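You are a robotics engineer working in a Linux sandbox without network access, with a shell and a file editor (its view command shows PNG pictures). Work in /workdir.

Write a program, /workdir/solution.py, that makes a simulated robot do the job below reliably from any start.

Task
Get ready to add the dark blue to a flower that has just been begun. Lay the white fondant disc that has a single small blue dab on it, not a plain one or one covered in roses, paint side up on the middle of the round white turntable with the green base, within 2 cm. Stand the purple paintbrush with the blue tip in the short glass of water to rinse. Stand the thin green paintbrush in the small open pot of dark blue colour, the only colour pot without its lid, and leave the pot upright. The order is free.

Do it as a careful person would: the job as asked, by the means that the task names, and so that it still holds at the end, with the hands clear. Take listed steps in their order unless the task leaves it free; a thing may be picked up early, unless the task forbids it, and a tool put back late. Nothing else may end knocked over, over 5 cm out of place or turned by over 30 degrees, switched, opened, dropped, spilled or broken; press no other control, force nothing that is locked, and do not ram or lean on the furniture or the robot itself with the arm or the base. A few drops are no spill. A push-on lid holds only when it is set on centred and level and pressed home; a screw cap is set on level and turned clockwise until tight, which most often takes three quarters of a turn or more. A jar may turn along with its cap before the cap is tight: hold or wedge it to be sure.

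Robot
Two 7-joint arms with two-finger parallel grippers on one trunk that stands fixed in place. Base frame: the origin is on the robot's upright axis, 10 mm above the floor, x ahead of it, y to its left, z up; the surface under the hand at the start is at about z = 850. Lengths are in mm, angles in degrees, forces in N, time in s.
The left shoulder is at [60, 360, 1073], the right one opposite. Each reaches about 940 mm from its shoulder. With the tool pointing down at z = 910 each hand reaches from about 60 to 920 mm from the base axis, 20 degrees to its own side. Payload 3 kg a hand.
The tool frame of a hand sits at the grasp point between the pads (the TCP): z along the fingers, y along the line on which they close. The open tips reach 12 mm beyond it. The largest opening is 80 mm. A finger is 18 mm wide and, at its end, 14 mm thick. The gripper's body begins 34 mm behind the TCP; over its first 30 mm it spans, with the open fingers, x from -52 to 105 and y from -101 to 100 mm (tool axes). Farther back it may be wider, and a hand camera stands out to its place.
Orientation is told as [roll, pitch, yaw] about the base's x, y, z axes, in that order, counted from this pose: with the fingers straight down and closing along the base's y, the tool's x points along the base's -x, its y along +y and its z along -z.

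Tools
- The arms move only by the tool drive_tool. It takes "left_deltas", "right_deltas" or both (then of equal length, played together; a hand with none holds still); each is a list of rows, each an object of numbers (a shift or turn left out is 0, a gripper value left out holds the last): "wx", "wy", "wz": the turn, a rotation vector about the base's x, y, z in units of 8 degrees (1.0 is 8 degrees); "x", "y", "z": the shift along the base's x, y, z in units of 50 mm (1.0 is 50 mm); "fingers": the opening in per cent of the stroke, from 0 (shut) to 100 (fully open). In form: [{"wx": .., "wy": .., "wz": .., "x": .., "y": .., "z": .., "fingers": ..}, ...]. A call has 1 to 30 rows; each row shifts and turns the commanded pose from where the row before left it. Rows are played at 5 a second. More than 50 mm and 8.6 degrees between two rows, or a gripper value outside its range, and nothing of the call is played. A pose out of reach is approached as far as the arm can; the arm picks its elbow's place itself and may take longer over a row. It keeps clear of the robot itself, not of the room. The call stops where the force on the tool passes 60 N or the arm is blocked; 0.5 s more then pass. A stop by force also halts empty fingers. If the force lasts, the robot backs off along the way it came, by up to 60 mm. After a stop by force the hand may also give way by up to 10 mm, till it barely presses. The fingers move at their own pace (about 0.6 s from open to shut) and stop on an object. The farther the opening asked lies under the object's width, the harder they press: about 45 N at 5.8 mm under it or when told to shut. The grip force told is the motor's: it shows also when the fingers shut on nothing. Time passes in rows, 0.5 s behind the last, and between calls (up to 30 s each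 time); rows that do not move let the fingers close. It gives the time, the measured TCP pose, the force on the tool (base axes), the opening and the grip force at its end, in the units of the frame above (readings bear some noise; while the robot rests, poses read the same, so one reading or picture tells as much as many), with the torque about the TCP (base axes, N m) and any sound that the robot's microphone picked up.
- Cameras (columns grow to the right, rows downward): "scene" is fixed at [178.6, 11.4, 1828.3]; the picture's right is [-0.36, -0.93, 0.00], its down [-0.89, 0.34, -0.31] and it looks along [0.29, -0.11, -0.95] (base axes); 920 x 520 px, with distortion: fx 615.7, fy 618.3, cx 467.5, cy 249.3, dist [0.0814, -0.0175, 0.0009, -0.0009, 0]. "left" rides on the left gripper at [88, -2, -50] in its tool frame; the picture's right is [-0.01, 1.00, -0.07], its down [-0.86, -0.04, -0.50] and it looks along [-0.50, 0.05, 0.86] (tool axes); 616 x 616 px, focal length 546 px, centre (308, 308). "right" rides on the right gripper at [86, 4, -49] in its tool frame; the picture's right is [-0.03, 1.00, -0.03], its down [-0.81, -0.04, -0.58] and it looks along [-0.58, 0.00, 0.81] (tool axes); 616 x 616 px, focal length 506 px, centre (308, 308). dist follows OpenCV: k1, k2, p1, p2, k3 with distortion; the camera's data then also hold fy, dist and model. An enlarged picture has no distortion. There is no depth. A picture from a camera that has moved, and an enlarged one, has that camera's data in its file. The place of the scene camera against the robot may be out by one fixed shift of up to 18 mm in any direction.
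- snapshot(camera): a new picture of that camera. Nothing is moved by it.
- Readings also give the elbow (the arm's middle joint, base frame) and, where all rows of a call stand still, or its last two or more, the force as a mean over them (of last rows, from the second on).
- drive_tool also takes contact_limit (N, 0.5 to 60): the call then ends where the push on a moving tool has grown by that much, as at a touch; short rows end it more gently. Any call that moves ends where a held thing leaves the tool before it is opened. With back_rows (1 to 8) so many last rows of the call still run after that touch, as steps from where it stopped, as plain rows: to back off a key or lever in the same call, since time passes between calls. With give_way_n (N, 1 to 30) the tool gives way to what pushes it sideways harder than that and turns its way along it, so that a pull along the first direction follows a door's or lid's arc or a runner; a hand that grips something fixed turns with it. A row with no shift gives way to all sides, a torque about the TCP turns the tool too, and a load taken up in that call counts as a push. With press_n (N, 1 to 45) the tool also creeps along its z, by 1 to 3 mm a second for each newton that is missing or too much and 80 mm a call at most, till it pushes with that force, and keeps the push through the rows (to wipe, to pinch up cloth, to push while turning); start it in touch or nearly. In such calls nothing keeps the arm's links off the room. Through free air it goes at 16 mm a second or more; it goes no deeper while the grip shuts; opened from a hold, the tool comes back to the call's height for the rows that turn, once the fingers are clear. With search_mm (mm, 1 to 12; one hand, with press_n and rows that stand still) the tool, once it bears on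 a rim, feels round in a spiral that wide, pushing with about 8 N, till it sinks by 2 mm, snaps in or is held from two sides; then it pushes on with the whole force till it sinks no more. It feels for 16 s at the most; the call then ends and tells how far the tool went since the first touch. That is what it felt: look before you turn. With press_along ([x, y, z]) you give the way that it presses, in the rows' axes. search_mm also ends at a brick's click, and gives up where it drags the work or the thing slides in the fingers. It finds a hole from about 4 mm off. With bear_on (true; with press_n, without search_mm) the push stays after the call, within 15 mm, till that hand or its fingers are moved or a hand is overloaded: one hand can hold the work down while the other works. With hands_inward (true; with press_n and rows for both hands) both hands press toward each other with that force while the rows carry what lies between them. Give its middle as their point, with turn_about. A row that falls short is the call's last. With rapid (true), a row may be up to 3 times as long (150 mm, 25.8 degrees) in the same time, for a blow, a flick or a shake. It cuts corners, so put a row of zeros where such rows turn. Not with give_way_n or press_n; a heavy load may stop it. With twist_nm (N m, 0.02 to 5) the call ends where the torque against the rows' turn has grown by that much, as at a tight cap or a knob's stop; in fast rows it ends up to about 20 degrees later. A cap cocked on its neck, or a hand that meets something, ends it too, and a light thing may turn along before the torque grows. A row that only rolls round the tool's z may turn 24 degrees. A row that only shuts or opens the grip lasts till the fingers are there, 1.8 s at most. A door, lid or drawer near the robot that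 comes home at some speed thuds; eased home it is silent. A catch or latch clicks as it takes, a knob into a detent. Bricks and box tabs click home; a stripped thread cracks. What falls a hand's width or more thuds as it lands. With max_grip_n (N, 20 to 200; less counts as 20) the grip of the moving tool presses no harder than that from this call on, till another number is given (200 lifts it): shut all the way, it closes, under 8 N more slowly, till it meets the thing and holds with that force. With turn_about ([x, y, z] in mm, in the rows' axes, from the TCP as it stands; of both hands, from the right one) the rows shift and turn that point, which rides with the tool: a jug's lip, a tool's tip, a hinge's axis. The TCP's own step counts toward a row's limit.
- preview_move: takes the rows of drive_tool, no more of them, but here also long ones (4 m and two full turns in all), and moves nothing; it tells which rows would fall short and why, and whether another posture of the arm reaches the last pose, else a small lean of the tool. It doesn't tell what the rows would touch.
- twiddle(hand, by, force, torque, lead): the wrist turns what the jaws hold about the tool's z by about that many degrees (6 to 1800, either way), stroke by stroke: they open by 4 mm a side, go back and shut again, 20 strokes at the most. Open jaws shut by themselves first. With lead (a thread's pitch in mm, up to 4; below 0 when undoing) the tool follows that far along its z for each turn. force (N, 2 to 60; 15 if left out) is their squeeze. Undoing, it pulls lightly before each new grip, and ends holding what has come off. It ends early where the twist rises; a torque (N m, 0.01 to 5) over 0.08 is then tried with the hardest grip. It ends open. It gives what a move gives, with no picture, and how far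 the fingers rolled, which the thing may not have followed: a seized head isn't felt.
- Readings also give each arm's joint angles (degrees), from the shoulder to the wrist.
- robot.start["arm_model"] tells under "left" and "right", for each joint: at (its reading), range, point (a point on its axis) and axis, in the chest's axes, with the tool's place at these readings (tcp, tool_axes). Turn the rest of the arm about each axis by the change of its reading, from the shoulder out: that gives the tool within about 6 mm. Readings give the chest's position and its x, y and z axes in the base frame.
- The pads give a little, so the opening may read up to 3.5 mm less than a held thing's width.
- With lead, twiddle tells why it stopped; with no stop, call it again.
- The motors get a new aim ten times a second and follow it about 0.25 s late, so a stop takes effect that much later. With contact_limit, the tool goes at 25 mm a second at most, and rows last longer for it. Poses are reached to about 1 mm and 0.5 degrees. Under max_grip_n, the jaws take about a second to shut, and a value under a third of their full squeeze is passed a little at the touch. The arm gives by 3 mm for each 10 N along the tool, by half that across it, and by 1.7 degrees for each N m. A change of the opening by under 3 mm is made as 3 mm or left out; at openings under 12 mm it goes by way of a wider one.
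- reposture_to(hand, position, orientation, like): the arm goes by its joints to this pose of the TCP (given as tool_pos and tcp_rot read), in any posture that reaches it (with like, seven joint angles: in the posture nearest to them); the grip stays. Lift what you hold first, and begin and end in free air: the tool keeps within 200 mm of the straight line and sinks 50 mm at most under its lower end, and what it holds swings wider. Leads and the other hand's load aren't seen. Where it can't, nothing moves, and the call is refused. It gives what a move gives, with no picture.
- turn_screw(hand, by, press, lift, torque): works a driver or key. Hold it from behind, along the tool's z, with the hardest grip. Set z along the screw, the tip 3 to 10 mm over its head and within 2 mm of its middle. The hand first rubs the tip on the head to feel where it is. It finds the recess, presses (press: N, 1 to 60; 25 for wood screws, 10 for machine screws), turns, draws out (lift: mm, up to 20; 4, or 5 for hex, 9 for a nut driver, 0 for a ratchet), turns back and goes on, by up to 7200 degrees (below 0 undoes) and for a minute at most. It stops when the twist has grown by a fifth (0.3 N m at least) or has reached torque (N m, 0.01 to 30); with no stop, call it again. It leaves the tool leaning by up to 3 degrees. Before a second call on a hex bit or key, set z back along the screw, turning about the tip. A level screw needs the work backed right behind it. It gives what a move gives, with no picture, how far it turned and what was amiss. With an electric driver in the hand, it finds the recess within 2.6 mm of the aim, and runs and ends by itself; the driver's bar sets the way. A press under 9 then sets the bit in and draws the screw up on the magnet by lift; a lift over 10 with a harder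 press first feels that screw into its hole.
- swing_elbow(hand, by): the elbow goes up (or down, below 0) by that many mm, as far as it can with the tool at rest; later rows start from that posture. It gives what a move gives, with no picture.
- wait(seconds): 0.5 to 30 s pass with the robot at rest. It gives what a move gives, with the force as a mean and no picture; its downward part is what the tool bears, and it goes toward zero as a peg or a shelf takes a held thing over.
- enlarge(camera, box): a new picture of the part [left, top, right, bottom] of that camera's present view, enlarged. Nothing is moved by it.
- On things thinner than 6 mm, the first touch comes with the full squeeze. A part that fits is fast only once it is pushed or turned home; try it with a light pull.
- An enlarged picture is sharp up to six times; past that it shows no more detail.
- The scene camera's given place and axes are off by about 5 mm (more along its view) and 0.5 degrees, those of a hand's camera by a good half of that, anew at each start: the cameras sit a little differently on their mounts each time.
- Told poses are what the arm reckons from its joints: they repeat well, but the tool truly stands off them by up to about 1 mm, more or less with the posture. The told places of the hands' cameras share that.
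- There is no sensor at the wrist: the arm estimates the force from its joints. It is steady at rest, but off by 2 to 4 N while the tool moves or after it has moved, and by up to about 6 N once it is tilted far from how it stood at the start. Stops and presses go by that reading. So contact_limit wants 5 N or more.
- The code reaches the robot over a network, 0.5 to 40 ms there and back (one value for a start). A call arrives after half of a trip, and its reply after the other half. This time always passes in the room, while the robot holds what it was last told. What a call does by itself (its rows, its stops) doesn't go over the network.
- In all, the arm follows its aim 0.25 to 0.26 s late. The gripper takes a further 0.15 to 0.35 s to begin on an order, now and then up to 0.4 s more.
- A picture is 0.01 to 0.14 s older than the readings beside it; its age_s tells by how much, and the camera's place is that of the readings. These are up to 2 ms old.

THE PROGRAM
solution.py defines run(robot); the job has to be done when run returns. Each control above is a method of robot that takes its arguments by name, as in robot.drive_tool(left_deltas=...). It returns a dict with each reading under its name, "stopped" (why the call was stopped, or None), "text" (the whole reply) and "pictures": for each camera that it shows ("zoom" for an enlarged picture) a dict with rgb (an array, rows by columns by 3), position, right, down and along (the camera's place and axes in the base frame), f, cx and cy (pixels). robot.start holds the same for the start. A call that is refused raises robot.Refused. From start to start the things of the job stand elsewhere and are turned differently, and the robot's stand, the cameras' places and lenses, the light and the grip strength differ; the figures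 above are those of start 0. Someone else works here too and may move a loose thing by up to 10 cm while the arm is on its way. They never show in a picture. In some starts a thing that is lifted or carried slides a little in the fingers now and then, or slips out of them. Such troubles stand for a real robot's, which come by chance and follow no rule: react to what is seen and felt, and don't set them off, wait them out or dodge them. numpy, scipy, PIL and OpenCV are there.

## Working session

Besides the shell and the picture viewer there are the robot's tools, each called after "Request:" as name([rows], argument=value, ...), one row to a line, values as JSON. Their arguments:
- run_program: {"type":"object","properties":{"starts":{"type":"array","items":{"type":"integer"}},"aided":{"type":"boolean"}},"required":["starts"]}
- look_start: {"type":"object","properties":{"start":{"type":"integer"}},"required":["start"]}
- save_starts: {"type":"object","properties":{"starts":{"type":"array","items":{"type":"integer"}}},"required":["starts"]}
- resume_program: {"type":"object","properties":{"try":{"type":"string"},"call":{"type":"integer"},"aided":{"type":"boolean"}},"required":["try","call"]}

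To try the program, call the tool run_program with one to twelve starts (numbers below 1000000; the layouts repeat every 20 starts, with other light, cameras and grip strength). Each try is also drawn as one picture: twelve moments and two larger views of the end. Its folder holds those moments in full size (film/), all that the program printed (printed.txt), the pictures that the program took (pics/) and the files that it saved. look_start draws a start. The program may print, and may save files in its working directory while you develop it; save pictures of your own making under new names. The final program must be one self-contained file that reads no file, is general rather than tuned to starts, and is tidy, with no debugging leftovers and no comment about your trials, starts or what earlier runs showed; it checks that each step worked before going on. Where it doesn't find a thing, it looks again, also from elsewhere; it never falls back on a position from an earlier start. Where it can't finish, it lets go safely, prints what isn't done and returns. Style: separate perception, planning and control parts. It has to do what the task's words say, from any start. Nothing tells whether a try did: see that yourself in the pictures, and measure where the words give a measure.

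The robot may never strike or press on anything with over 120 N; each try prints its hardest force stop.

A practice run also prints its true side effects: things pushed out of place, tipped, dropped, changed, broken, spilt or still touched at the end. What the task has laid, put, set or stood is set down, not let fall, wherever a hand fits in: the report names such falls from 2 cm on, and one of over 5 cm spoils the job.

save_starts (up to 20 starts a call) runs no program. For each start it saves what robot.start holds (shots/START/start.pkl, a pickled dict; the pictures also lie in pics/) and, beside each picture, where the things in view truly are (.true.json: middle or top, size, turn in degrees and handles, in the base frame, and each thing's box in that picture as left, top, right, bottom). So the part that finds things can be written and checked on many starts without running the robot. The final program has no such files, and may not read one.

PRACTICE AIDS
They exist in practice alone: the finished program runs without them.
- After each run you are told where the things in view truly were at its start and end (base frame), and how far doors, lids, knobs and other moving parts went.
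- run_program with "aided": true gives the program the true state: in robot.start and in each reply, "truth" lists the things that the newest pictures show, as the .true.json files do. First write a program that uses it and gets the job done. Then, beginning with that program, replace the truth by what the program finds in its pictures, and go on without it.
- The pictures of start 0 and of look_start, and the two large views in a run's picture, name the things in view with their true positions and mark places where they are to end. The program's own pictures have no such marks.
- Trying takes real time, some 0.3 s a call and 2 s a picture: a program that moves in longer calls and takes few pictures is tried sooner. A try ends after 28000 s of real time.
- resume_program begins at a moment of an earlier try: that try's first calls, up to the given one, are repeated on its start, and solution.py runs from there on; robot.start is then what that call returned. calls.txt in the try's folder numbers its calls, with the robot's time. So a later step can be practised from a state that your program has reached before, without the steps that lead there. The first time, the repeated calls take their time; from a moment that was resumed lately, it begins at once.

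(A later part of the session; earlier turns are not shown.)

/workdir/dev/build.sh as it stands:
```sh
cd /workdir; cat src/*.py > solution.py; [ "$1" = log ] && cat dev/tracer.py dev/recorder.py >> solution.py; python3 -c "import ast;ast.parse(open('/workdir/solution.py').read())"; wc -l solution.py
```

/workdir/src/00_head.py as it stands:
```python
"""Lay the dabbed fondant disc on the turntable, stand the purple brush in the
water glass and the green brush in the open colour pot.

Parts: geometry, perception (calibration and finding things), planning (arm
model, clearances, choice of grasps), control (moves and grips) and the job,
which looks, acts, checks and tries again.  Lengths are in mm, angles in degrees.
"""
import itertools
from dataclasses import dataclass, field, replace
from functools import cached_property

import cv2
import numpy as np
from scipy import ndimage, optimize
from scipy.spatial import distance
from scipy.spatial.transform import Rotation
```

```bash
cd /workdir && cat src/70_job.py; cat dev/tracer.py dev/recorder.py dev/lib.py dev/cal.py dev/t6.py
```

```text
# =============================================================================
# The job
# =============================================================================

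@dataclass
class Hold:
    """What the working hand holds, in its tool frame: as it was taken, and as it sits now."""
    grasp: Pose
    taken: object
    thing: object
    trace: Trace = None


class Job:
    """One hand works at a time while the other rests."""

    TRIES = 7

    def __init__(self, robot):
        self.rig = Rig(robot)
        self.layout = Layout()
        self.hand = None
        self.hold = None
        start = robot.start
        chest = Pose(np.array(start["chest position"], float), np.array(start["chest axes"], float).T)
        self.arms = {hand: Arm(start["arm_model"][hand], chest) for hand in HANDS}
        self.first_views = {hand: self.rig.view(hand, start["pictures"][hand]) for hand in HANDS}
        self.planner = self.make_planner()

    def make_planner(self):
        views = {hand: self.rig.calibration.apply(view) for hand, view in self.first_views.items()}
        mounts = {hand: view.tool.inverse() @ view.pose for hand, view in views.items()}
        upper_sight = {hand: np.degrees(np.arctan2(view.middle[1], view.focal[1])) for hand, view in views.items()}
        return Planner(self.arms, mounts, upper_sight, self.layout)

    # ---- moving

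    @property
    def pose(self):
        return self.rig.pose(self.hand)

    @property
    def held(self):
        return self.hold.thing if self.hold else None

    def move(self, *way, speed=60, guarded=False):
        self.rig.move(self.hand, self.arms[self.hand], way, speed, guarded)
        self.check_hold()

    def travel(self, end):
        way = self.planner.way(self.hand, self.pose, end, self.rig.opening(self.hand), self.held)
        self.move(*way, speed=120 if self.hold else 220)

    def use(self, hand):
        if self.hand not in (None, hand):
            self.travel(self.planner.rest(self.hand))
        self.hand = hand

    def check_hold(self):
        if self.hold and (self.rig.grip_force(self.hand) < 0.8 or self.rig.opening(self.hand) < 2.5):
            self.layout.things[self.held.kind] = lost = self.held.carried(self.pose)
            self.layout.things[lost.kind] = lost.carried(Pose((self.layout.table_z - lost.foot_z) * UP, np.eye(3)))
            self.hold = None
            raise Trouble(f"the {lost.kind.name} is not in the fingers")

    def withdraw(self):
        """After trouble: note whether the load is still there, and rise clear of the table's things."""
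        with suppress(Trouble):
            self.check_hold()
        if self.hand and self.pose.origin[2] < self.layout.table_z + 110:
            with suppress(Trouble):
                self.move(Pose(at_height(self.pose.origin, self.layout.table_z + 115), self.pose.axes))

    # ---- looking

    def own_view(self, past_load=True):
        view = self.rig.view(self.hand)
        if self.hold and past_load:
            outline = self.held.carried(self.hold.grasp).balls()[:, :3]
            margins = box_corners([(-5, 5)] * 3 if isinstance(self.held, Brush) else [(-2, 2)] * 3)
            view.hide(self.pose.to_base(self.hold.grasp.to_local(outline)[:, None] + margins).reshape(-1, 3))
        return view

    def survey_views(self, variant):
        views = []
        for hand in [self.hand] if self.hold else HANDS:
            self.use(hand)
            for pose in self.planner.survey(hand, variant):
                with suppress(Trouble):
                    self.travel(pose)
                views.append(self.own_view())
        if not self.hold:
            self.use(None)
        return views + [self.rig.view("scene")]

    def survey(self):
        """Calibrate the cameras on the table and find everything on it."""
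        for hand in sorted(HANDS, key=lambda hand: abs(self.rig.pose(hand).origin[1]), reverse=True):
            self.use(hand)
        self.use(None)
        views = self.survey_views(0)
        if not self.rig.calibration.fit(views):
            views += self.survey_views(1)
            if not self.rig.calibration.fit(views):
                raise Trouble("the views of the table do not agree")
        self.planner = self.make_planner()
        layout = self.layout
        layout.table_z = self.rig.calibration.table_z
        for kind in itertools.chain(*DESTINATION.items()):
            for thing in find_in_all(views, kind, layout.table_z)[:1]:
                layout.things[kind] = thing
        others = [thing for kind in (PLAIN_DISC, *OTHER_BRUSHES) for thing in find_in_all(views, kind, layout.table_z)]
        layout.others = [other for other in others
                         if all(level_gap(other.centre, thing.centre) > 15 for thing in layout.things.values())]
        layout.set_relief(*relief(views, layout.table_z))

    def look_at(self, target, unlike=()):
        """A close view of a point, by the hand that is best placed for it."""
        choices = []
        for hand in [self.hand] if self.hold else HANDS:
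            choice = self.planner.look(hand, self.rig.pose(hand), target, self.rig.opening(hand), self.held, unlike)
            choices.append(choice and replace(choice, cost=choice.cost + (hand != self.hand)))
        choice = cheapest(choices)
        if not choice:
            return self.rig.view("scene")
        self.use(choice.hand)
        self.travel(choice.pose)
        view = self.own_view()
        self.note_moves(view)
        return view

    def note_moves(self, view):
        """Follow the tall things, should someone have moved them."""
        for kind in (GLASS, POT, TURNTABLE):
            known = self.layout.things.get(kind)
            found = [thing for thing in find(view, kind, self.layout.table_z) if thing.score > 0.8]
            if found and not (known and any(thing.same_as(known, 8) for thing in found)):
                if not known or found[0].same_as(known, 130):
                    self.layout.things[kind] = found[0]

    def sightings(self, views, kind):
        """Things of that kind in the views; what can be carried may also lie on the turntable."""
        found = find_in_all(views, kind, self.layout.table_z)
        turntable = self.layout.things.get(TURNTABLE)
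        if turntable and kind in DESTINATION:
            found = [thing for thing in find_in_all(views, kind, turntable.centre[2])
                     if level_gap(thing.centre, turntable.centre) < TURNTABLE.radius] + found
        return found

    def leads(self, kind):
        """Places worth a close look: where the thing was last seen, then what wider views turn up."""
        if kind in self.layout.things:
            yield self.layout.things[kind]
        yield from self.sightings([self.rig.view("scene")], kind)[:2]
        for variant in (0, 1, 2):
            yield from self.sightings(self.survey_views(variant), kind)[:2]

    def locate(self, kind):
        """Find the thing anew, from close by and in the middle of the picture."""
        for lead in self.leads(kind):
            target, eyes = lead.centre, []
            for _ in range(3):
                view = self.look_at(target, eyes)
                found = self.sightings([view], kind)
                if not found:
                    eyes.append(view.pose.origin)
                    if len(eyes) == 2:
                        break
                    continue
                self.layout.things[kind] = thing = min(found, key=lambda thing: level_gap(thing.centre, target))
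                if level_gap(thing.centre, target) < 30:
                    return thing
                target = thing.centre
        self.layout.things.pop(kind, None)
        raise NotFound(f"the {kind.name} is nowhere to be seen")

    # ---- taking

    def choose_grasp(self, thing):
        planner = self.planner
        choice = planner.grasp_for(thing, planner.delivery) or planner.grasp_for(thing, planner.set_aside)
        if not choice:
            raise Trouble(f"there is no clear way to take the {thing.kind.name}")
        return choice

    def offset_in_sight(self, thing):
        """How far the thing under the hand lies from where it is thought to."""
        view = self.own_view()
        if isinstance(thing, Brush):
            trace = trace_handle(view, thing)
            offset = trace and trace.collar - thing.collar
        else:
            ring = fit_ring(view, DISC, thing.centre, reach=5, least_seen=0.3)
            offset = ring.centre - thing.centre if ring and ring.score > 0.6 else None
        if offset is None or np.linalg.norm(offset) > 8:
            raise Trouble(f"the {thing.kind.name} is not under the hand")
        return offset

    def take(self, kind):
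        if DESTINATION[kind] not in self.layout.things:
            self.locate(DESTINATION[kind])
        if kind in self.layout.things:
            with suppress(Trouble):
                self.use(self.choose_grasp(self.layout.things[kind]).hand)
        thing = self.locate(kind)
        choice = self.choose_grasp(thing)
        self.use(choice.hand)
        grasp = choice.pose
        self.rig.set_opening(self.hand, self.planner.opening_for(kind))
        self.travel(grasp.shifted(Planner.HOVER * UP))
        for height in (14, 2.5):
            offset = self.offset_in_sight(thing)
            thing, grasp = thing.carried(Pose(offset, np.eye(3))), grasp.shifted(offset)
            self.move(grasp.shifted(height * UP), speed=min(25, 5 + 2 * height), guarded=True)
        self.rig.touch_down(self.hand, grasp.origin[2])
        self.rig.nudge_up(self.hand, 0.4)
        thing = thing.carried(Pose(self.offset_in_sight(thing), np.eye(3)))
        self.hold = self.grip_disc(thing) if kind is DISC else self.grip_brush(thing)
        del self.layout.things[kind]
        self.move(self.pose.shifted(20 * UP), speed=30)

    def grip_disc(self, disc):
        self.rig.grip_softly(self.hand, 2 * DISC.radius)
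        if self.rig.grip_force(self.hand) < 2:
            self.rig.set_opening(self.hand, FULL_OPENING)
            raise Trouble("the fingers did not close on the disc")
        held = Round(DISC, self.pose.to_local(disc.centre) * [1, 0, 1])
        return Hold(self.pose, held, held)

    def grip_brush(self, brush):
        self.rig.grip_firmly(self.hand)
        held = brush.carried(self.pose.inverse())
        held = replace(held, collar=held.collar * [1, 0, 1], way=unit(held.way * [1, 0, 1]))
        trace = self.trace_in_hand(held) if 2.5 < self.rig.opening(self.hand) < 11 else None
        if not trace:
            self.rig.set_opening(self.hand, Planner.BRUSH_OPENING)
            raise Trouble(f"the fingers did not close on the {brush.kind.name}")
        held = replace(held, collar=held.collar + held.way * ((trace.collar - held.collar) @ held.way))
        return Hold(self.pose, held, held, trace)

    def trace_in_hand(self, held):
        trace = trace_handle(self.own_view(past_load=False), held.carried(self.pose))
        return trace and replace(trace, collar=self.pose.to_local(trace.collar))

    def review_brush(self):
        """See how the brush sits in the fingers now; tell how far its tip is from where it was thought to be."""
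        hold = self.hold
        trace = self.trace_in_hand(hold.taken)
        if not trace:
            raise Trouble(f"the {hold.taken.kind.name} can't be made out in the fingers")
        grip = hold.taken.collar + hold.taken.way * (([-7, 0, 10] - hold.taken.collar) @ hold.taken.way)
        before = hold.thing
        hold.thing = slipped_brush(self.planner.mounts[self.hand].origin, grip, hold.taken, hold.trace, trace)
        return np.linalg.norm(hold.thing.tip - before.tip)

    # ---- putting

    def lay(self, pose):
        """From above the pose: set the held thing down flat, let go and rise."""
        self.move(pose.shifted(12 * UP), speed=25, guarded=True)
        self.move(pose.shifted(3 * UP), speed=10, guarded=True)
        self.rig.touch_down(self.hand, pose.origin[2])
        self.rig.nudge_up(self.hand, 0.6)
        self.let_go(self.held.carried(self.pose))
        self.move(self.pose.shifted(Planner.HOVER * UP), speed=40)

    def let_go(self, outcome):
        self.hold = None
        self.layout.things[outcome.kind] = outcome
        self.rig.set_opening(self.hand, self.planner.opening_for(outcome.kind))

    def set_aside(self):
        choice = self.planner.set_aside(self.hand, self.hold.grasp, self.held)
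        pose = choice.pose if choice else self.hold.grasp
        self.travel(pose.shifted(Planner.HOVER * UP))
        self.lay(pose)

    def choose_delivery(self):
        choice = self.planner.delivery(self.hand, self.hold.grasp, self.held)
        if not choice:
            name = self.held.kind.name
            self.set_aside()
            raise Trouble(f"the {name} was laid down to be taken anew")
        return choice

    def rim_is_there(self, place, least_seen):
        """Whether the place's rim shows where it should; None if too little of it is in view."""
        ring = fit_ring(self.own_view(), place.kind, place.centre, reach=4, least_seen=least_seen)
        return ring and bool(ring.score > 0.5 and ring.same_as(place, 6))

    def deliver_disc(self, look_first):
        if look_first:
            self.locate(TURNTABLE)
        pose = self.choose_delivery().pose
        self.travel(pose.shifted(Planner.HOVER * UP))
        if not self.rim_is_there(self.layout.things[TURNTABLE], 0.15) and not look_first:
            raise Trouble("the turntable's rim does not show under the hand")
        self.lay(pose)

    def deliver_brush(self):
        vessel = self.locate(DESTINATION[self.held.kind])
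        self.review_brush()
        choice = self.choose_delivery()
        towards = bearing(-choice.outcome.way)
        over, down = self.planner.inserted(self.held, vessel, towards)
        self.travel(over.shifted(25 * UP))
        for _ in range(3):
            self.move(over, speed=40)
            if self.review_brush() < 2:
                break
            over, down = self.planner.inserted(self.held, vessel, towards)
        try:
            if self.rim_is_there(vessel, 0.4) is False:
                raise Trouble(f"the {vessel.kind.name} is not under the brush")
            self.move(down, speed=20, guarded=True)
            if not self.rim_is_there(vessel, 0.25):
                raise Trouble(f"the {vessel.kind.name} is not round the brush")
        except Trouble:
            with suppress(Trouble):
                self.move(over, over.shifted(25 * UP), speed=40)
            raise
        self.let_go(choice.outcome)
        self.move(self.pose.backed(Planner.HOVER), speed=50)

    # ---- checking

    def is_done(self, kind):
        place = self.locate(DESTINATION[kind])
        views = [self.own_view()]
        for _ in range(2):
            if kind is DISC:
                found = [disc for disc in find(views[-1], DISC, place.centre[2]) if disc.same_as(place, 12)]
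                thing = found[0] if found else None
            if kind is not DISC or not thing:
                views.append(self.look_at(place.centre, [view.pose.origin for view in views]))
            if kind is not DISC:
                thing = find_standing_brush(views[-2:], kind, place)
            if thing:
                self.layout.things[kind] = thing
                return True
        return False

    # ---- the whole

    def bring(self, kind):
        """Take the thing to its destination, trying again while that does not show to have worked."""
        for _ in range(self.TRIES):
            try:
                carrying_on = self.hold is not None
                if not carrying_on:
                    self.take(kind)
                if kind is DISC:
                    self.deliver_disc(look_first=carrying_on)
                else:
                    self.deliver_brush()
                if self.is_done(kind):
                    return
                print(f"{kind.name}: it does not show in its place")
            except Trouble as trouble:
                print(f"{kind.name}: {trouble}")
                self.withdraw()
                if isinstance(trouble, NotFound):
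                    break
        if self.hold:
            self.set_aside()

    def work(self):
        """Do the job; return the kinds of the things that are not in place."""
        self.survey()
        undone = list(DESTINATION)
        for _ in range(2):
            if DISC in undone:
                self.bring(DISC)
            for kind in self.planner.brush_order([kind for kind in undone if kind is not DISC]):
                self.bring(kind)
            undone = [kind for kind in DESTINATION if not self.is_done(kind)]
            if not undone:
                break
        self.use(None)
        return undone


def run(robot):
    undone = Job(robot).work()
    for kind in undone:
        print(f"Not done: the {kind.name} is not in its place at the {DESTINATION[kind].name}.")
    if not undone:
        print("Done.")


def _short(x):
    if isinstance(x, Choice): return f'Choice({x.cost:.2f},{x.hand},{_short(x.pose)})'
    if isinstance(x, Pose):
        l, y = lean_and_yaw(x.axes); return f'P{x.origin.round(1).tolist()} tilt{np.linalg.norm(l):.0f} yaw{y:.0f}'
    if isinstance(x, Round): return f'{x.kind.name}{x.centre.round(1).tolist()} s{x.score:.2f}'
    if isinstance(x, Brush): return f'{x.kind.name}{x.centre.round(1).tolist()} way{x.way.round(2).tolist()} s{x.score:.2f}'
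    if isinstance(x, (RoundKind, BrushKind)): return x.name
    if isinstance(x, Trace): return f'Trace({x.collar.round(1).tolist()},{x.breadth:.2f})'
    if isinstance(x, Hold): return f'Hold({_short(x.thing)} tip{x.thing.tip.round(1).tolist()})'
    if isinstance(x, (np.ndarray, float)): return str(np.round(x, 1).tolist())
    if isinstance(x, (list, tuple)): return '[' + ','.join(_short(i) for i in x) + ']'
    return str(x) if x is None or isinstance(x, (str, int, bool, np.bool_)) else ''
_state = {'n': 0, 'clock': 0}
def _traced(name, f):
    def g(*a, **k):
        try: r = f(*a, **k)
        except Trouble as e:
            print(f"  #{_state['n']} {_state['clock']} {name} RAISED {str(e)[:150]}"); raise
        print(f"  #{_state['n']} {_state['clock']} {name}({' '.join(_short(i) for i in a[1:2])[:14]}) -> {_short(r)}"); return r
    return g
for _n in 'locate choose_grasp offset_in_sight grip_disc grip_brush trace_in_hand review_brush review_disc choose_delivery rim_is_there is_done set_aside let_go survey'.split():
    if hasattr(Job, _n): setattr(Job, _n, _traced(_n, getattr(Job, _n)))
find_standing_brush = _traced('standing', find_standing_brush)


class _Recorder:
    def __init__(self, robot):
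        self._r = robot; self.Refused = robot.Refused; self.start = robot.start
        self._f = open('log.pkl', 'wb'); self._put('start', {}, robot.start)
    def _put(self, name, k, r):
        import pickle
        pickle.dump((name, k, r), self._f); self._f.flush()
    def __getattr__(self, name):
        def call(**k):
            r = getattr(self._r, name)(**k); self._put(name, k, r); _state['n'] += 1; _state['clock'] = r.get('clock', _state['clock']); return r
        return call
_run = run
def run(robot):
    import contextlib, traceback
    with open('out.txt', 'w') as f, contextlib.redirect_stdout(f):
        try: _run(_Recorder(robot))
        except Exception: traceback.print_exc(file=f)
    print(''.join(l[:160] for l in open('out.txt') if not l.startswith('  #'))[-700:])
import pickle,glob,sys,numpy as np,cv2,types,time
sys.path.insert(0,'/workdir/dev')
from mont import mont,save
np.set_printoptions(precision=1,suppress=True,linewidth=170)
def load_src():
    m=types.ModuleType('sol'); sys.modules['sol']=m
    src=''.join(open(f).read() for f in sorted(glob.glob('/workdir/src/*.py')))
    open('/workdir/dev/_all.py','w').write(src)
    exec(compile(src,'/workdir/dev/_all.py','exec'),m.__dict__); return m
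def log(run):
    f=open(f'/workdir/runs/{run}/log.pkl','rb'); o=[]
    while True:
        try:o.append(pickle.load(f))
        except EOFError:return o
def pics(L): return [(k['camera'],list(r['pictures'].values())[0]) for n,k,r in L if n in('snapshot','enlarge')]
def truth(r,n): return next((t for t in r['truth'] if t['name']==n),None)
from lib import *
S=load_src()
def tool(r,h): return S.Pose(np.array(r[h+'_tool_pos']),S.Rotation.from_euler('xyz',r[h+'_tcp_rot'],degrees=True).as_matrix()@S.TOOL_DOWN)
def views(L):
    o=[];last=L[0][2]
    for i,(n,k,r) in enumerate(L):
        if 'left_tool_pos' in r: last=r
        if n in('snapshot','enlarge'):
            c=k['camera'];p=list(r['pictures'].values())[0]
            v=S.View(c,p) if c=='scene' else S.View(c,p,tool(last,c),last[c+'_gripper_width'])
            v.reply=r; v.call=i; v.last=last; o.append(v)
    return o
import os
def load(run,n=9):
    L=log(run);V=views(L);f=f'/workdir/runs/{run}/cal.pkl'
    if os.path.exists(f): C=S.Calibration(*pickle.load(open(f,'rb')))
    else:
        C=S.Calibration(); ok=C.fit(V[:n]); assert ok; pickle.dump((C.table_z,C.offsets,C.whites),open(f,'wb'))
    for v in V:C.apply(v)
    return L,V,C
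R5=[f'005_start{s}' for s in (29,31,35,37,23,26)]
if __name__=='__main__':
    for run in R5:
        t=time.time();L,V,C=load(run)
        print(run,round(time.time()-t,1),round(C.table_z,2),truth(L[0][2],'water glass')['foot_top_z'],{k:v.round(1) for k,v in C.offsets.items()})
        C2=S.Calibration();C2.fit(V[:1]+V[5:]); print('    ',round(C2.table_z,2),C2.offsets['left'].round(1),C2.offsets['right'].round(1))
from cal import *
import json
exec(open('tracer.py').read().split('_state =')[0],S.__dict__)
class Rb: pass
def job_for(s):
    r=Rb();r.start=pickle.load(open(f'../shots/{s}/start.pkl','rb'));J=S.Job(r)
    T={}
    for t in json.load(open(f'../shots/{s}/pics/000_scene.true.json'))['things']:T.setdefault(t['name'],t)
    z=J.layout.table_z=T['water glass']['foot_top_z'][0]
    for k,n in [(S.DISC,'part-painted topper'),(S.TURNTABLE,'turntable plate'),(S.GLASS,'water glass'),(S.POT,'gel colour pot')]:
        J.layout.things[k]=S.Round(k,S.at_height(T[n]['centre'],z+k.height))
    for k,n in [(S.PURPLE_BRUSH,'purple paintbrush'),(S.GREEN_BRUSH,'green liner brush')]:
        u=-S.heading(T[n]['yaw']);J.layout.things[k]=S.Brush(k,S.at_height(T[n]['centre'],z+3.7)+u*(k.handle-k.head)/2,u)
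    if 'plain topper' in T:J.layout.others.append(S.Round(S.PLAIN_DISC,S.at_height(T['plain topper']['centre'],z+4)))
    return J
if __name__=='__main__':
  for s in range(20):
    J=job_for(s);P=J.planner;t0=time.time();o=[]
    for k in [S.DISC,None,None]:
        if k is None:
            if len(o)==1: order=P.brush_order([S.PURPLE_BRUSH,S.GREEN_BRUSH])
            k=order[len(o)-1]
        th=J.layout.things[k];c=P.grasp_for(th,P.delivery)
        if not c:o.append(k.name+' NONE');continue
        l,y=S.lean_and_yaw(c.pose.axes)
        o.append(f'{k.name[:4]} {c.hand[0]} c{c.cost:.1f} tilt{np.linalg.norm(l):.0f} yaw{y:.0f}'+(f' g{S.level_gap(th.tip,c.pose.origin):.0f} to{S.bearing(-c.outcome.way):.0f}' if k is not S.DISC else ''));J.layout.things[k]=c.outcome
    print(s,f'{time.time()-t0:.1f}s',' | '.join(o))
```

```bash
cd /workdir && sed -i 's/^import itertools$/import itertools\nfrom contextlib import suppress/' src/00_head.py && sh dev/build.sh log && ls runs | tail -20
```

```text
1745 solution.py
002_start0
003_start1
004_start1
004_start14
004_start2
004_start8
005_start23
005_start26
005_start29
005_start31
005_start35
005_start37
```

Request:
run_program(starts=[0], aided=true)

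```text
start 0: the program ran to its end; ended at 105 s after 48 calls; force stops 0; side effects: topper is still touched; picture: runs/006_start0/film.png
truly, at the start (base frame, mm): part-painted topper middle [546.0, 40.0, 853.0], turned 44.0 degrees; turntable top top [472.0, -321.0, 900.0], turned -90.0 degrees; purple paintbrush middle [664.0, -121.0, 854.0], turned -57.0 degrees; water glass middle [481.0, -58.0, 890.0], turned -179.0 degrees; green liner brush middle [474.0, 205.0, 854.0], turned -90.0 degrees; gel colour pot middle [404.0, -39.0, 868.0], turned 111.0 degrees; turntable plate middle [472.0, -321.0, 895.0], turned to -0.0 degrees (shut 0.0, open 360.0); icing turntable middle [472.0, -321.0, 869.0], turned -90.0 degrees; paint palette middle [724.0, 86.0, 858.0], turned -69.0 degrees; fondant lump middle [628.0, 318.0, 861.0]; orange wash brush middle [638.0, -424.0, 854.0], turned 179.0 degrees; cocktail stick middle [751.0, 287.0, 855.0], turned -23.0 degrees; cocktail stick middle [763.0, 282.0, 855.0], turned -23.0 degrees; cocktail stick middle [774.0, 277.0, 855.0], turned -24.0 degrees; stick dish middle [769.0, 280.0, 855.0], turned -113.0 degrees; cocktail stick middle [787.0, 272.0, 855.0], turned -22.0 degrees
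truly, at the end (base frame, mm): part-painted topper middle [596.0, 94.0, 853.0], turned 44.0 degrees; purple paintbrush middle [664.0, -121.0, 854.0], turned -57.0 degrees; water glass middle [481.0, -58.0, 890.0], turned -179.0 degrees; green liner brush middle [474.0, 205.0, 854.0], turned -90.0 degrees; gel colour pot middle [404.0, -39.0, 868.0], turned 111.0 degrees; paint palette middle [724.0, 86.0, 858.0], turned -69.0 degrees; plain topper middle [688.0, -77.0, 853.0], turned -143.0 degrees; fondant lump middle [628.0, 318.0, 861.0]; cocktail stick middle [751.0, 287.0, 855.0], turned -23.0 degrees; cocktail stick middle [763.0, 282.0, 855.0], turned -23.0 degrees; stick dish middle [769.0, 280.0, 855.0], turned -113.0 degrees; cocktail stick middle [774.0, 277.0, 855.0], turned -24.0 degrees; cocktail stick middle [787.0, 272.0, 855.0], turned -22.0 degrees; gel colour pot middle [862.0, -26.0, 868.0], turned -76.0 degrees; white lid middle [862.0, -26.0, 884.0], turned -76.0 degrees; gel colour pot middle [841.0, -84.0, 868.0], turned -94.0 degrees
truly, parts that move: turntable plate turns from 0 (shut) to 360 (open) degrees: -0 at the start, -0 to -0 on the way, -0 at the end
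 "solution.py", line 1530, in take
    self.hold = self.grip_disc(thing) if kind is DISC else self.grip_brush(thing)
                ~~~~~~~~~~~~~~^^^^^^^
  File "solution.py", line 1721, in g
    print(f"  #{_state['n']} {_state['clock']} {name}({' '.join(_short(i) for i in a[1:2])[:14]}) -> {_short(r)}"); return r
                                                                                                      ~~~~~~^^^
  File "solution.py", line 1711, in _short
    if isinstance(x, Hold): return f'Hold({_short(x.thing)} tip{x.thing.tip.round(1).tolist()})'
                                                                ^^^^^^^^^^^
AttributeError: 'Round' object has no attribute 'tip'
```

```bash
cd /workdir && cat runs/006_start0/out.txt | head -30; cat runs/006_start0/calls.txt | cut -c1-150; sed -i "s/ tip{x.thing.tip.round(1).tolist()})'/ tip{getattr(x.thing,\"tip\",x.thing.centre).round(1).tolist()})'/" dev/tracer.py; grep Hold dev/tracer.py; sh dev/build.sh log
```

```text
  #21 39.4 survey() -> None
  #21 39.4 choose_grasp(dabbed disc[54) -> Choice(0.10,right,P[545.4, 39.5, 861.8] tilt0 yaw-162)
  #23 56.8 locate(dabbed disc) -> dabbed disc[545.4, 38.9, 853.8] s1.37
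  #23 56.8 choose_grasp(dabbed disc[54) -> Choice(0.10,right,P[545.4, 38.9, 861.8] tilt0 yaw-162)
  #27 66.9 offset_in_sight(dabbed disc[54) -> [0.9, 0.7, 0.0]
  #29 69.6 offset_in_sight RAISED the dabbed disc is not under the hand
dabbed disc: the dabbed disc is not under the hand
  #30 72.2 choose_grasp(dabbed disc[54) -> Choice(0.10,right,P[545.4, 38.9, 861.8] tilt0 yaw-162)
  #34 77.0 locate(dabbed disc) -> dabbed disc[595.8, 94.4, 853.8] s1.37
  #34 77.0 choose_grasp(dabbed disc[59) -> Choice(0.06,right,P[595.8, 94.4, 861.8] tilt0 yaw-0)
  #38 86.6 offset_in_sight(dabbed disc[59) -> [-1.2, -0.4, 0.0]
  #40 89.2 offset_in_sight(dabbed disc[59) -> [-0.1, 0.1, 0.0]
  #44 94.4 offset_in_sight(dabbed disc[59) -> [-0.2, 0.4, 0.0]
Traceback (most recent call last):
  File "solution.py", line 1743, in run
    try: _run(_Recorder(robot))
         ~~~~^^^^^^^^^^^^^^^^^^
  File "solution.py", line 1696, in run
    undone = Job(robot).work()
  File "solution.py", line 1685, in work
    self.bring(DISC)
    ~~~~~~~~~~^^^^^^
  File "solution.py", line 1663, in bring
    self.take(kind)
    ~~~~~~~~~^^^^^^
  File "solution.py", line 1530, in take
    self.hold = self.grip_disc(thing) if kind is DISC else self.grip_brush(thing)
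                ~~~~~~~~~~~~~~^^^^^^^
  File "solution.py", line 1721, in g
    print(f"  #{_state['n']} {_state['clock']} {name}({' '.join(_short(i) for i in a[1:2])[:14]}) -> {_short(r)}"); return r
1 2.0 s drive_tool
2 4.7 s drive_tool
3 6.7 s drive_tool
4 6.7 s snapshot
5 10.2 s drive_tool
6 10.2 s snapshot
7 14.0 s drive_tool
8 14.0 s snapshot
9 18.9 s drive_tool
10 18.9 s snapshot
11 21.9 s drive_tool
12 24.0 s drive_tool
13 24.0 s snapshot
14 27.7 s drive_tool
15 27.7 s snapshot
16 31.3 s drive_tool
17 31.3 s snapshot
18 36.5 s drive_tool
19 36.5 s snapshot
20 39.4 s drive_tool
21 39.4 s snapshot
22 56.8 s drive_tool
23 56.8 s snapshot
24 59.0 s drive_tool
25 65.5 s drive_tool
26 66.9 s drive_tool
27 66.9 s snapshot
28 69.6 s drive_tool
29 69.6 s snapshot
30 72.2 s drive_tool
31 75.4 s drive_tool
32 75.4 s snapshot
33 77.0 s drive_tool
34 77.0 s snapshot
35 79.2 s drive_tool
36 85.7 s drive_tool
37 86.6 s drive_tool
38 86.6 s snapshot
39 89.2 s drive_tool
40 89.2 s snapshot
41 91.3 s drive_tool
42 93.7 s drive_tool
43 94.4 s drive_tool
44 94.4 s snapshot
45 96.1 s drive_tool
46 102.2 s drive_tool
47 103.6 s drive_tool
48 104.7 s drive_tool
    if isinstance(x, Hold): return f'Hold({_short(x.thing)} tip{getattr(x.thing,"tip",x.thing.centre).round(1).tolist()})'
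1745 solution.py
```

Request:
run_program(starts=[0], aided=true)

```text
start 0: the program ran to its end; ended at 226 s after 123 calls; force stops 0; side effects: none; picture: runs/007_start0/film.png
truly, at the start (base frame, mm): part-painted topper middle [546.0, 40.0, 853.0], turned 44.0 degrees; turntable top top [472.0, -321.0, 900.0], turned -90.0 degrees; purple paintbrush middle [664.0, -121.0, 854.0], turned -57.0 degrees; water glass middle [481.0, -58.0, 890.0], turned -179.0 degrees; green liner brush middle [474.0, 205.0, 854.0], turned -90.0 degrees; gel colour pot middle [404.0, -39.0, 868.0], turned 111.0 degrees; turntable plate middle [472.0, -321.0, 895.0], turned to -0.0 degrees (shut 0.0, open 360.0); icing turntable middle [472.0, -321.0, 869.0], turned -90.0 degrees; paint palette middle [724.0, 86.0, 858.0], turned -69.0 degrees; fondant lump middle [628.0, 318.0, 861.0]; orange wash brush middle [638.0, -424.0, 854.0], turned 179.0 degrees; cocktail stick middle [751.0, 287.0, 855.0], turned -23.0 degrees; cocktail stick middle [763.0, 282.0, 855.0], turned -23.0 degrees; cocktail stick middle [774.0, 277.0, 855.0], turned -24.0 degrees; stick dish middle [769.0, 280.0, 855.0], turned -113.0 degrees; cocktail stick middle [787.0, 272.0, 855.0], turned -22.0 degrees
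truly, at the end (base frame, mm): part-painted topper middle [471.0, -320.0, 903.0], turned 29.0 degrees; turntable top top [472.0, -321.0, 900.0], turned -91.0 degrees; purple paintbrush middle [498.0, -64.0, 920.0], turned 164.0 degrees; water glass middle [481.0, -58.0, 890.0], turned -179.0 degrees; green liner brush middle [391.0, -63.0, 915.0], turned 58.0 degrees; gel colour pot middle [404.0, -39.0, 868.0], turned 111.0 degrees; turntable plate middle [472.0, -321.0, 895.0], turned to -1.1 degrees (shut 0.0, open 360.0); icing turntable middle [472.0, -321.0, 869.0], turned -90.0 degrees
truly, parts that move: turntable plate turns from 0 (shut) to 360 (open) degrees: -0 at the start, -1.1 to -0 on the way, -1.1 at the end
Done.
```

```bash
cd /workdir && cat runs/007_start0/out.txt | cut -c1-170
```

```text
  #21 39.3 survey() -> None
  #21 39.3 choose_grasp(dabbed disc[54) -> Choice(0.10,right,P[545.4, 39.4, 861.9] tilt0 yaw-162)
  #23 56.1 locate(dabbed disc) -> dabbed disc[545.5, 39.7, 853.9] s1.36
  #23 56.1 choose_grasp(dabbed disc[54) -> Choice(0.10,right,P[545.5, 39.7, 861.9] tilt0 yaw-162)
  #27 66.1 offset_in_sight(dabbed disc[54) -> [0.9, -0.7, 0.0]
  #29 68.9 offset_in_sight(dabbed disc[54) -> [-0.1, 0.2, 0.0]
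  #33 73.9 offset_in_sight(dabbed disc[54) -> [0.2, 0.5, 0.0]
  #35 77.6 grip_disc(dabbed disc[54) -> Hold(dabbed disc[-0.1, -0.0, 8.4] s1.00 tip[-0.1, -0.0, 8.4])
  #36 79.3 choose_delivery() -> Choice(0.10,right,P[471.4, -320.9, 912.3] tilt0 yaw-177)
  #38 85.1 rim_is_there(turntable[471.) -> True
  #43 94.7 let_go(dabbed disc[47) -> None
  #46 99.0 locate(turntable) -> turntable[473.1, -321.3, 899.9] s1.37
  #47 99.0 is_done(dabbed disc) -> True
  #47 99.0 choose_grasp(green brush[47) -> Choice(0.37,left,P[473.5, 189.1, 864.8] tilt30 yaw-90)
  #50 109.2 locate(green brush) -> green brush[473.7, 204.9, 853.6] way[0.0, 1.0, 0.0] s1.42
  #50 109.2 choose_grasp(green brush[47) -> Choice(0.37,left,P[473.6, 190.2, 864.8] tilt30 yaw-90)
  #53 116.8 offset_in_sight(green brush[47) -> [0.6, 0.2, 0.0]
  #55 119.6 offset_in_sight(green brush[47) -> [0.1, -0.0, -0.0]
  #59 124.4 offset_in_sight(green brush[47) -> [-0.1, -0.2, 0.0]
  #61 126.1 trace_in_hand(green brush[6.) -> Trace([40.1, 0.1, 36.9],7.00)
  #61 126.1 grip_brush(green brush[47) -> Hold(green brush[6.9, 0.0, 17.9] way[0.87, 0.0, 0.5] s1.42 tip[73.1, 0.0, 55.8])
  #64 132.3 locate(open colour po) -> open colour pot[404.3, -38.7, 885.9] s1.44
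  #65 132.3 trace_in_hand(green brush[6.) -> Trace([40.5, 0.4, 37.2],7.11)
  #65 132.3 review_brush() -> 0.0
  #65 132.3 choose_delivery() -> Choice(0.37,left,P[399.4, -47.2, 944.2] tilt40 yaw-120)
  #68 138.6 trace_in_hand(green brush[6.) -> Trace([39.9, 0.5, 36.8],7.20)
  #68 138.6 review_brush() -> 0.0
  #69 138.6 rim_is_there(open colour po) -> True
  #71 142.0 rim_is_there(open colour po) -> True
  #72 143.8 let_go(green brush[38) -> None
  #75 148.9 locate(open colour po) -> open colour pot[404.2, -38.7, 885.9] s1.42
  #78 153.1 standing(green brush) -> green brush[390.5, -64.2, 915.7] way[0.28, 0.49, -0.82] s1.00
  #78 153.1 is_done(green brush) -> True
  #78 153.1 choose_grasp(purple brush[6) -> Choice(1.06,right,P[683.0, -151.3, 864.9] tilt36 yaw-57)
  #81 159.7 locate(purple brush) -> purple brush[663.6, -120.5, 853.6] way[-0.55, 0.84, 0.0] s1.37
  #81 159.7 choose_grasp(purple brush[6) -> Choice(1.06,right,P[683.0, -150.2, 864.9] tilt36 yaw-57)
  #84 166.4 offset_in_sight(purple brush[6) -> [-0.2, 0.2, -0.0]
  #86 169.1 offset_in_sight(purple brush[6) -> [-0.2, 0.5, -0.0]
  #90 174.0 offset_in_sight(purple brush[6) -> [0.1, -0.3, 0.0]
  #92 175.8 trace_in_hand(purple brush[2) -> Trace([53.5, -0.3, 53.9],7.00)
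  #92 175.8 grip_brush(purple brush[6) -> Hold(purple brush[21.2, 0.0, 30.7] way[0.81, 0.0, 0.58] s1.37 tip[81.9, 0.0, 74.4])
  #95 182.6 locate(water glass) -> water glass[480.7, -57.4, 929.9] s1.32
  #96 182.6 trace_in_hand(purple brush[2) -> Trace([53.7, 0.2, 54.1],7.09)
  #96 182.6 review_brush() -> 0.0
  #96 182.6 choose_delivery() -> Choice(0.46,right,P[496.1, -62.9, 964.2] tilt29 yaw-20)
  #99 188.5 trace_in_hand(purple brush[2) -> Trace([53.3, 0.1, 53.8],7.04)
  #99 188.5 review_brush() -> 0.0
  #100 188.5 rim_is_there(water glass[48) -> None
  #102 194.2 rim_is_there(water glass[48) -> True
  #103 195.9 let_go(purple brush[4) -> None
  #106 200.8 locate(water glass) -> water glass[480.7, -57.4, 929.9] s1.31
  #109 205.3 standing(purple brush) -> purple brush[496.3, -63.2, 915.3] way[-0.6, 0.21, -0.77] s1.00
  #109 205.3 is_done(purple brush) -> True
  #111 207.5 locate(turntable) -> turntable[471.3, -321.3, 899.9] s1.37
  #112 207.5 is_done(dabbed disc) -> True
  #114 210.2 locate(water glass) -> water glass[480.3, -58.0, 929.9] s1.37
  #117 214.6 standing(purple brush) -> purple brush[498.2, -64.3, 917.2] way[-0.57, 0.22, -0.79] s1.00
  #117 214.6 is_done(purple brush) -> True
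  #119 216.4 locate(open colour po) -> open colour pot[403.7, -38.2, 885.9] s1.37
  #122 221.4 standing(green brush) -> green brush[390.0, -63.8, 915.7] way[0.28, 0.49, -0.82] s1.00
  #122 221.4 is_done(green brush) -> True
Done.
```

View /workdir/runs/007_start0/film.png

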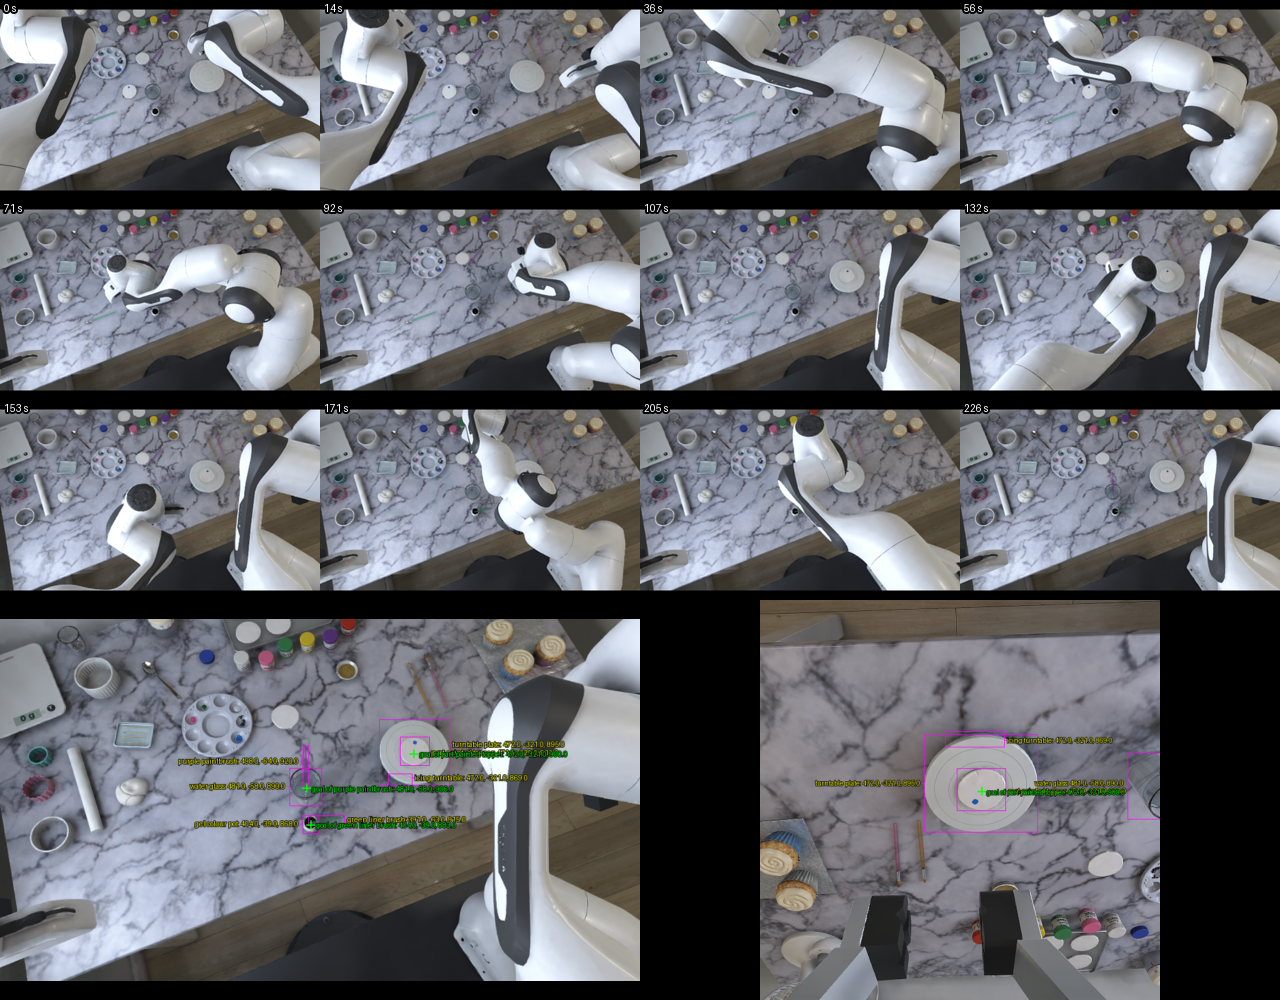

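```bash
cd /workdir && ls runs/007_start0 runs/007_start0/film; ls runs/007_start0/pics | head -8; du -sh runs/007_start0; df -h /workdir | tail -1
```

```text
runs/007_start0:
calls.txt
film
film.png
log.pkl
out.txt
pics
printed.txt
solution.py

runs/007_start0/film:
00_0s.png
01_14s.png
02_36s.png
03_56s.png
04_71s.png
05_92s.png
06_107s.png
07_132s.png
08_153s.png
09_171s.png
10_205s.png
11_226s.png
000_left.json
000_left.png
000_right.json
000_right.png
000_scene.json
000_scene.png
005_left.json
005_left.png
89M	runs/007_start0
/dev/vda        252G  2.0G   80G   3% /
```

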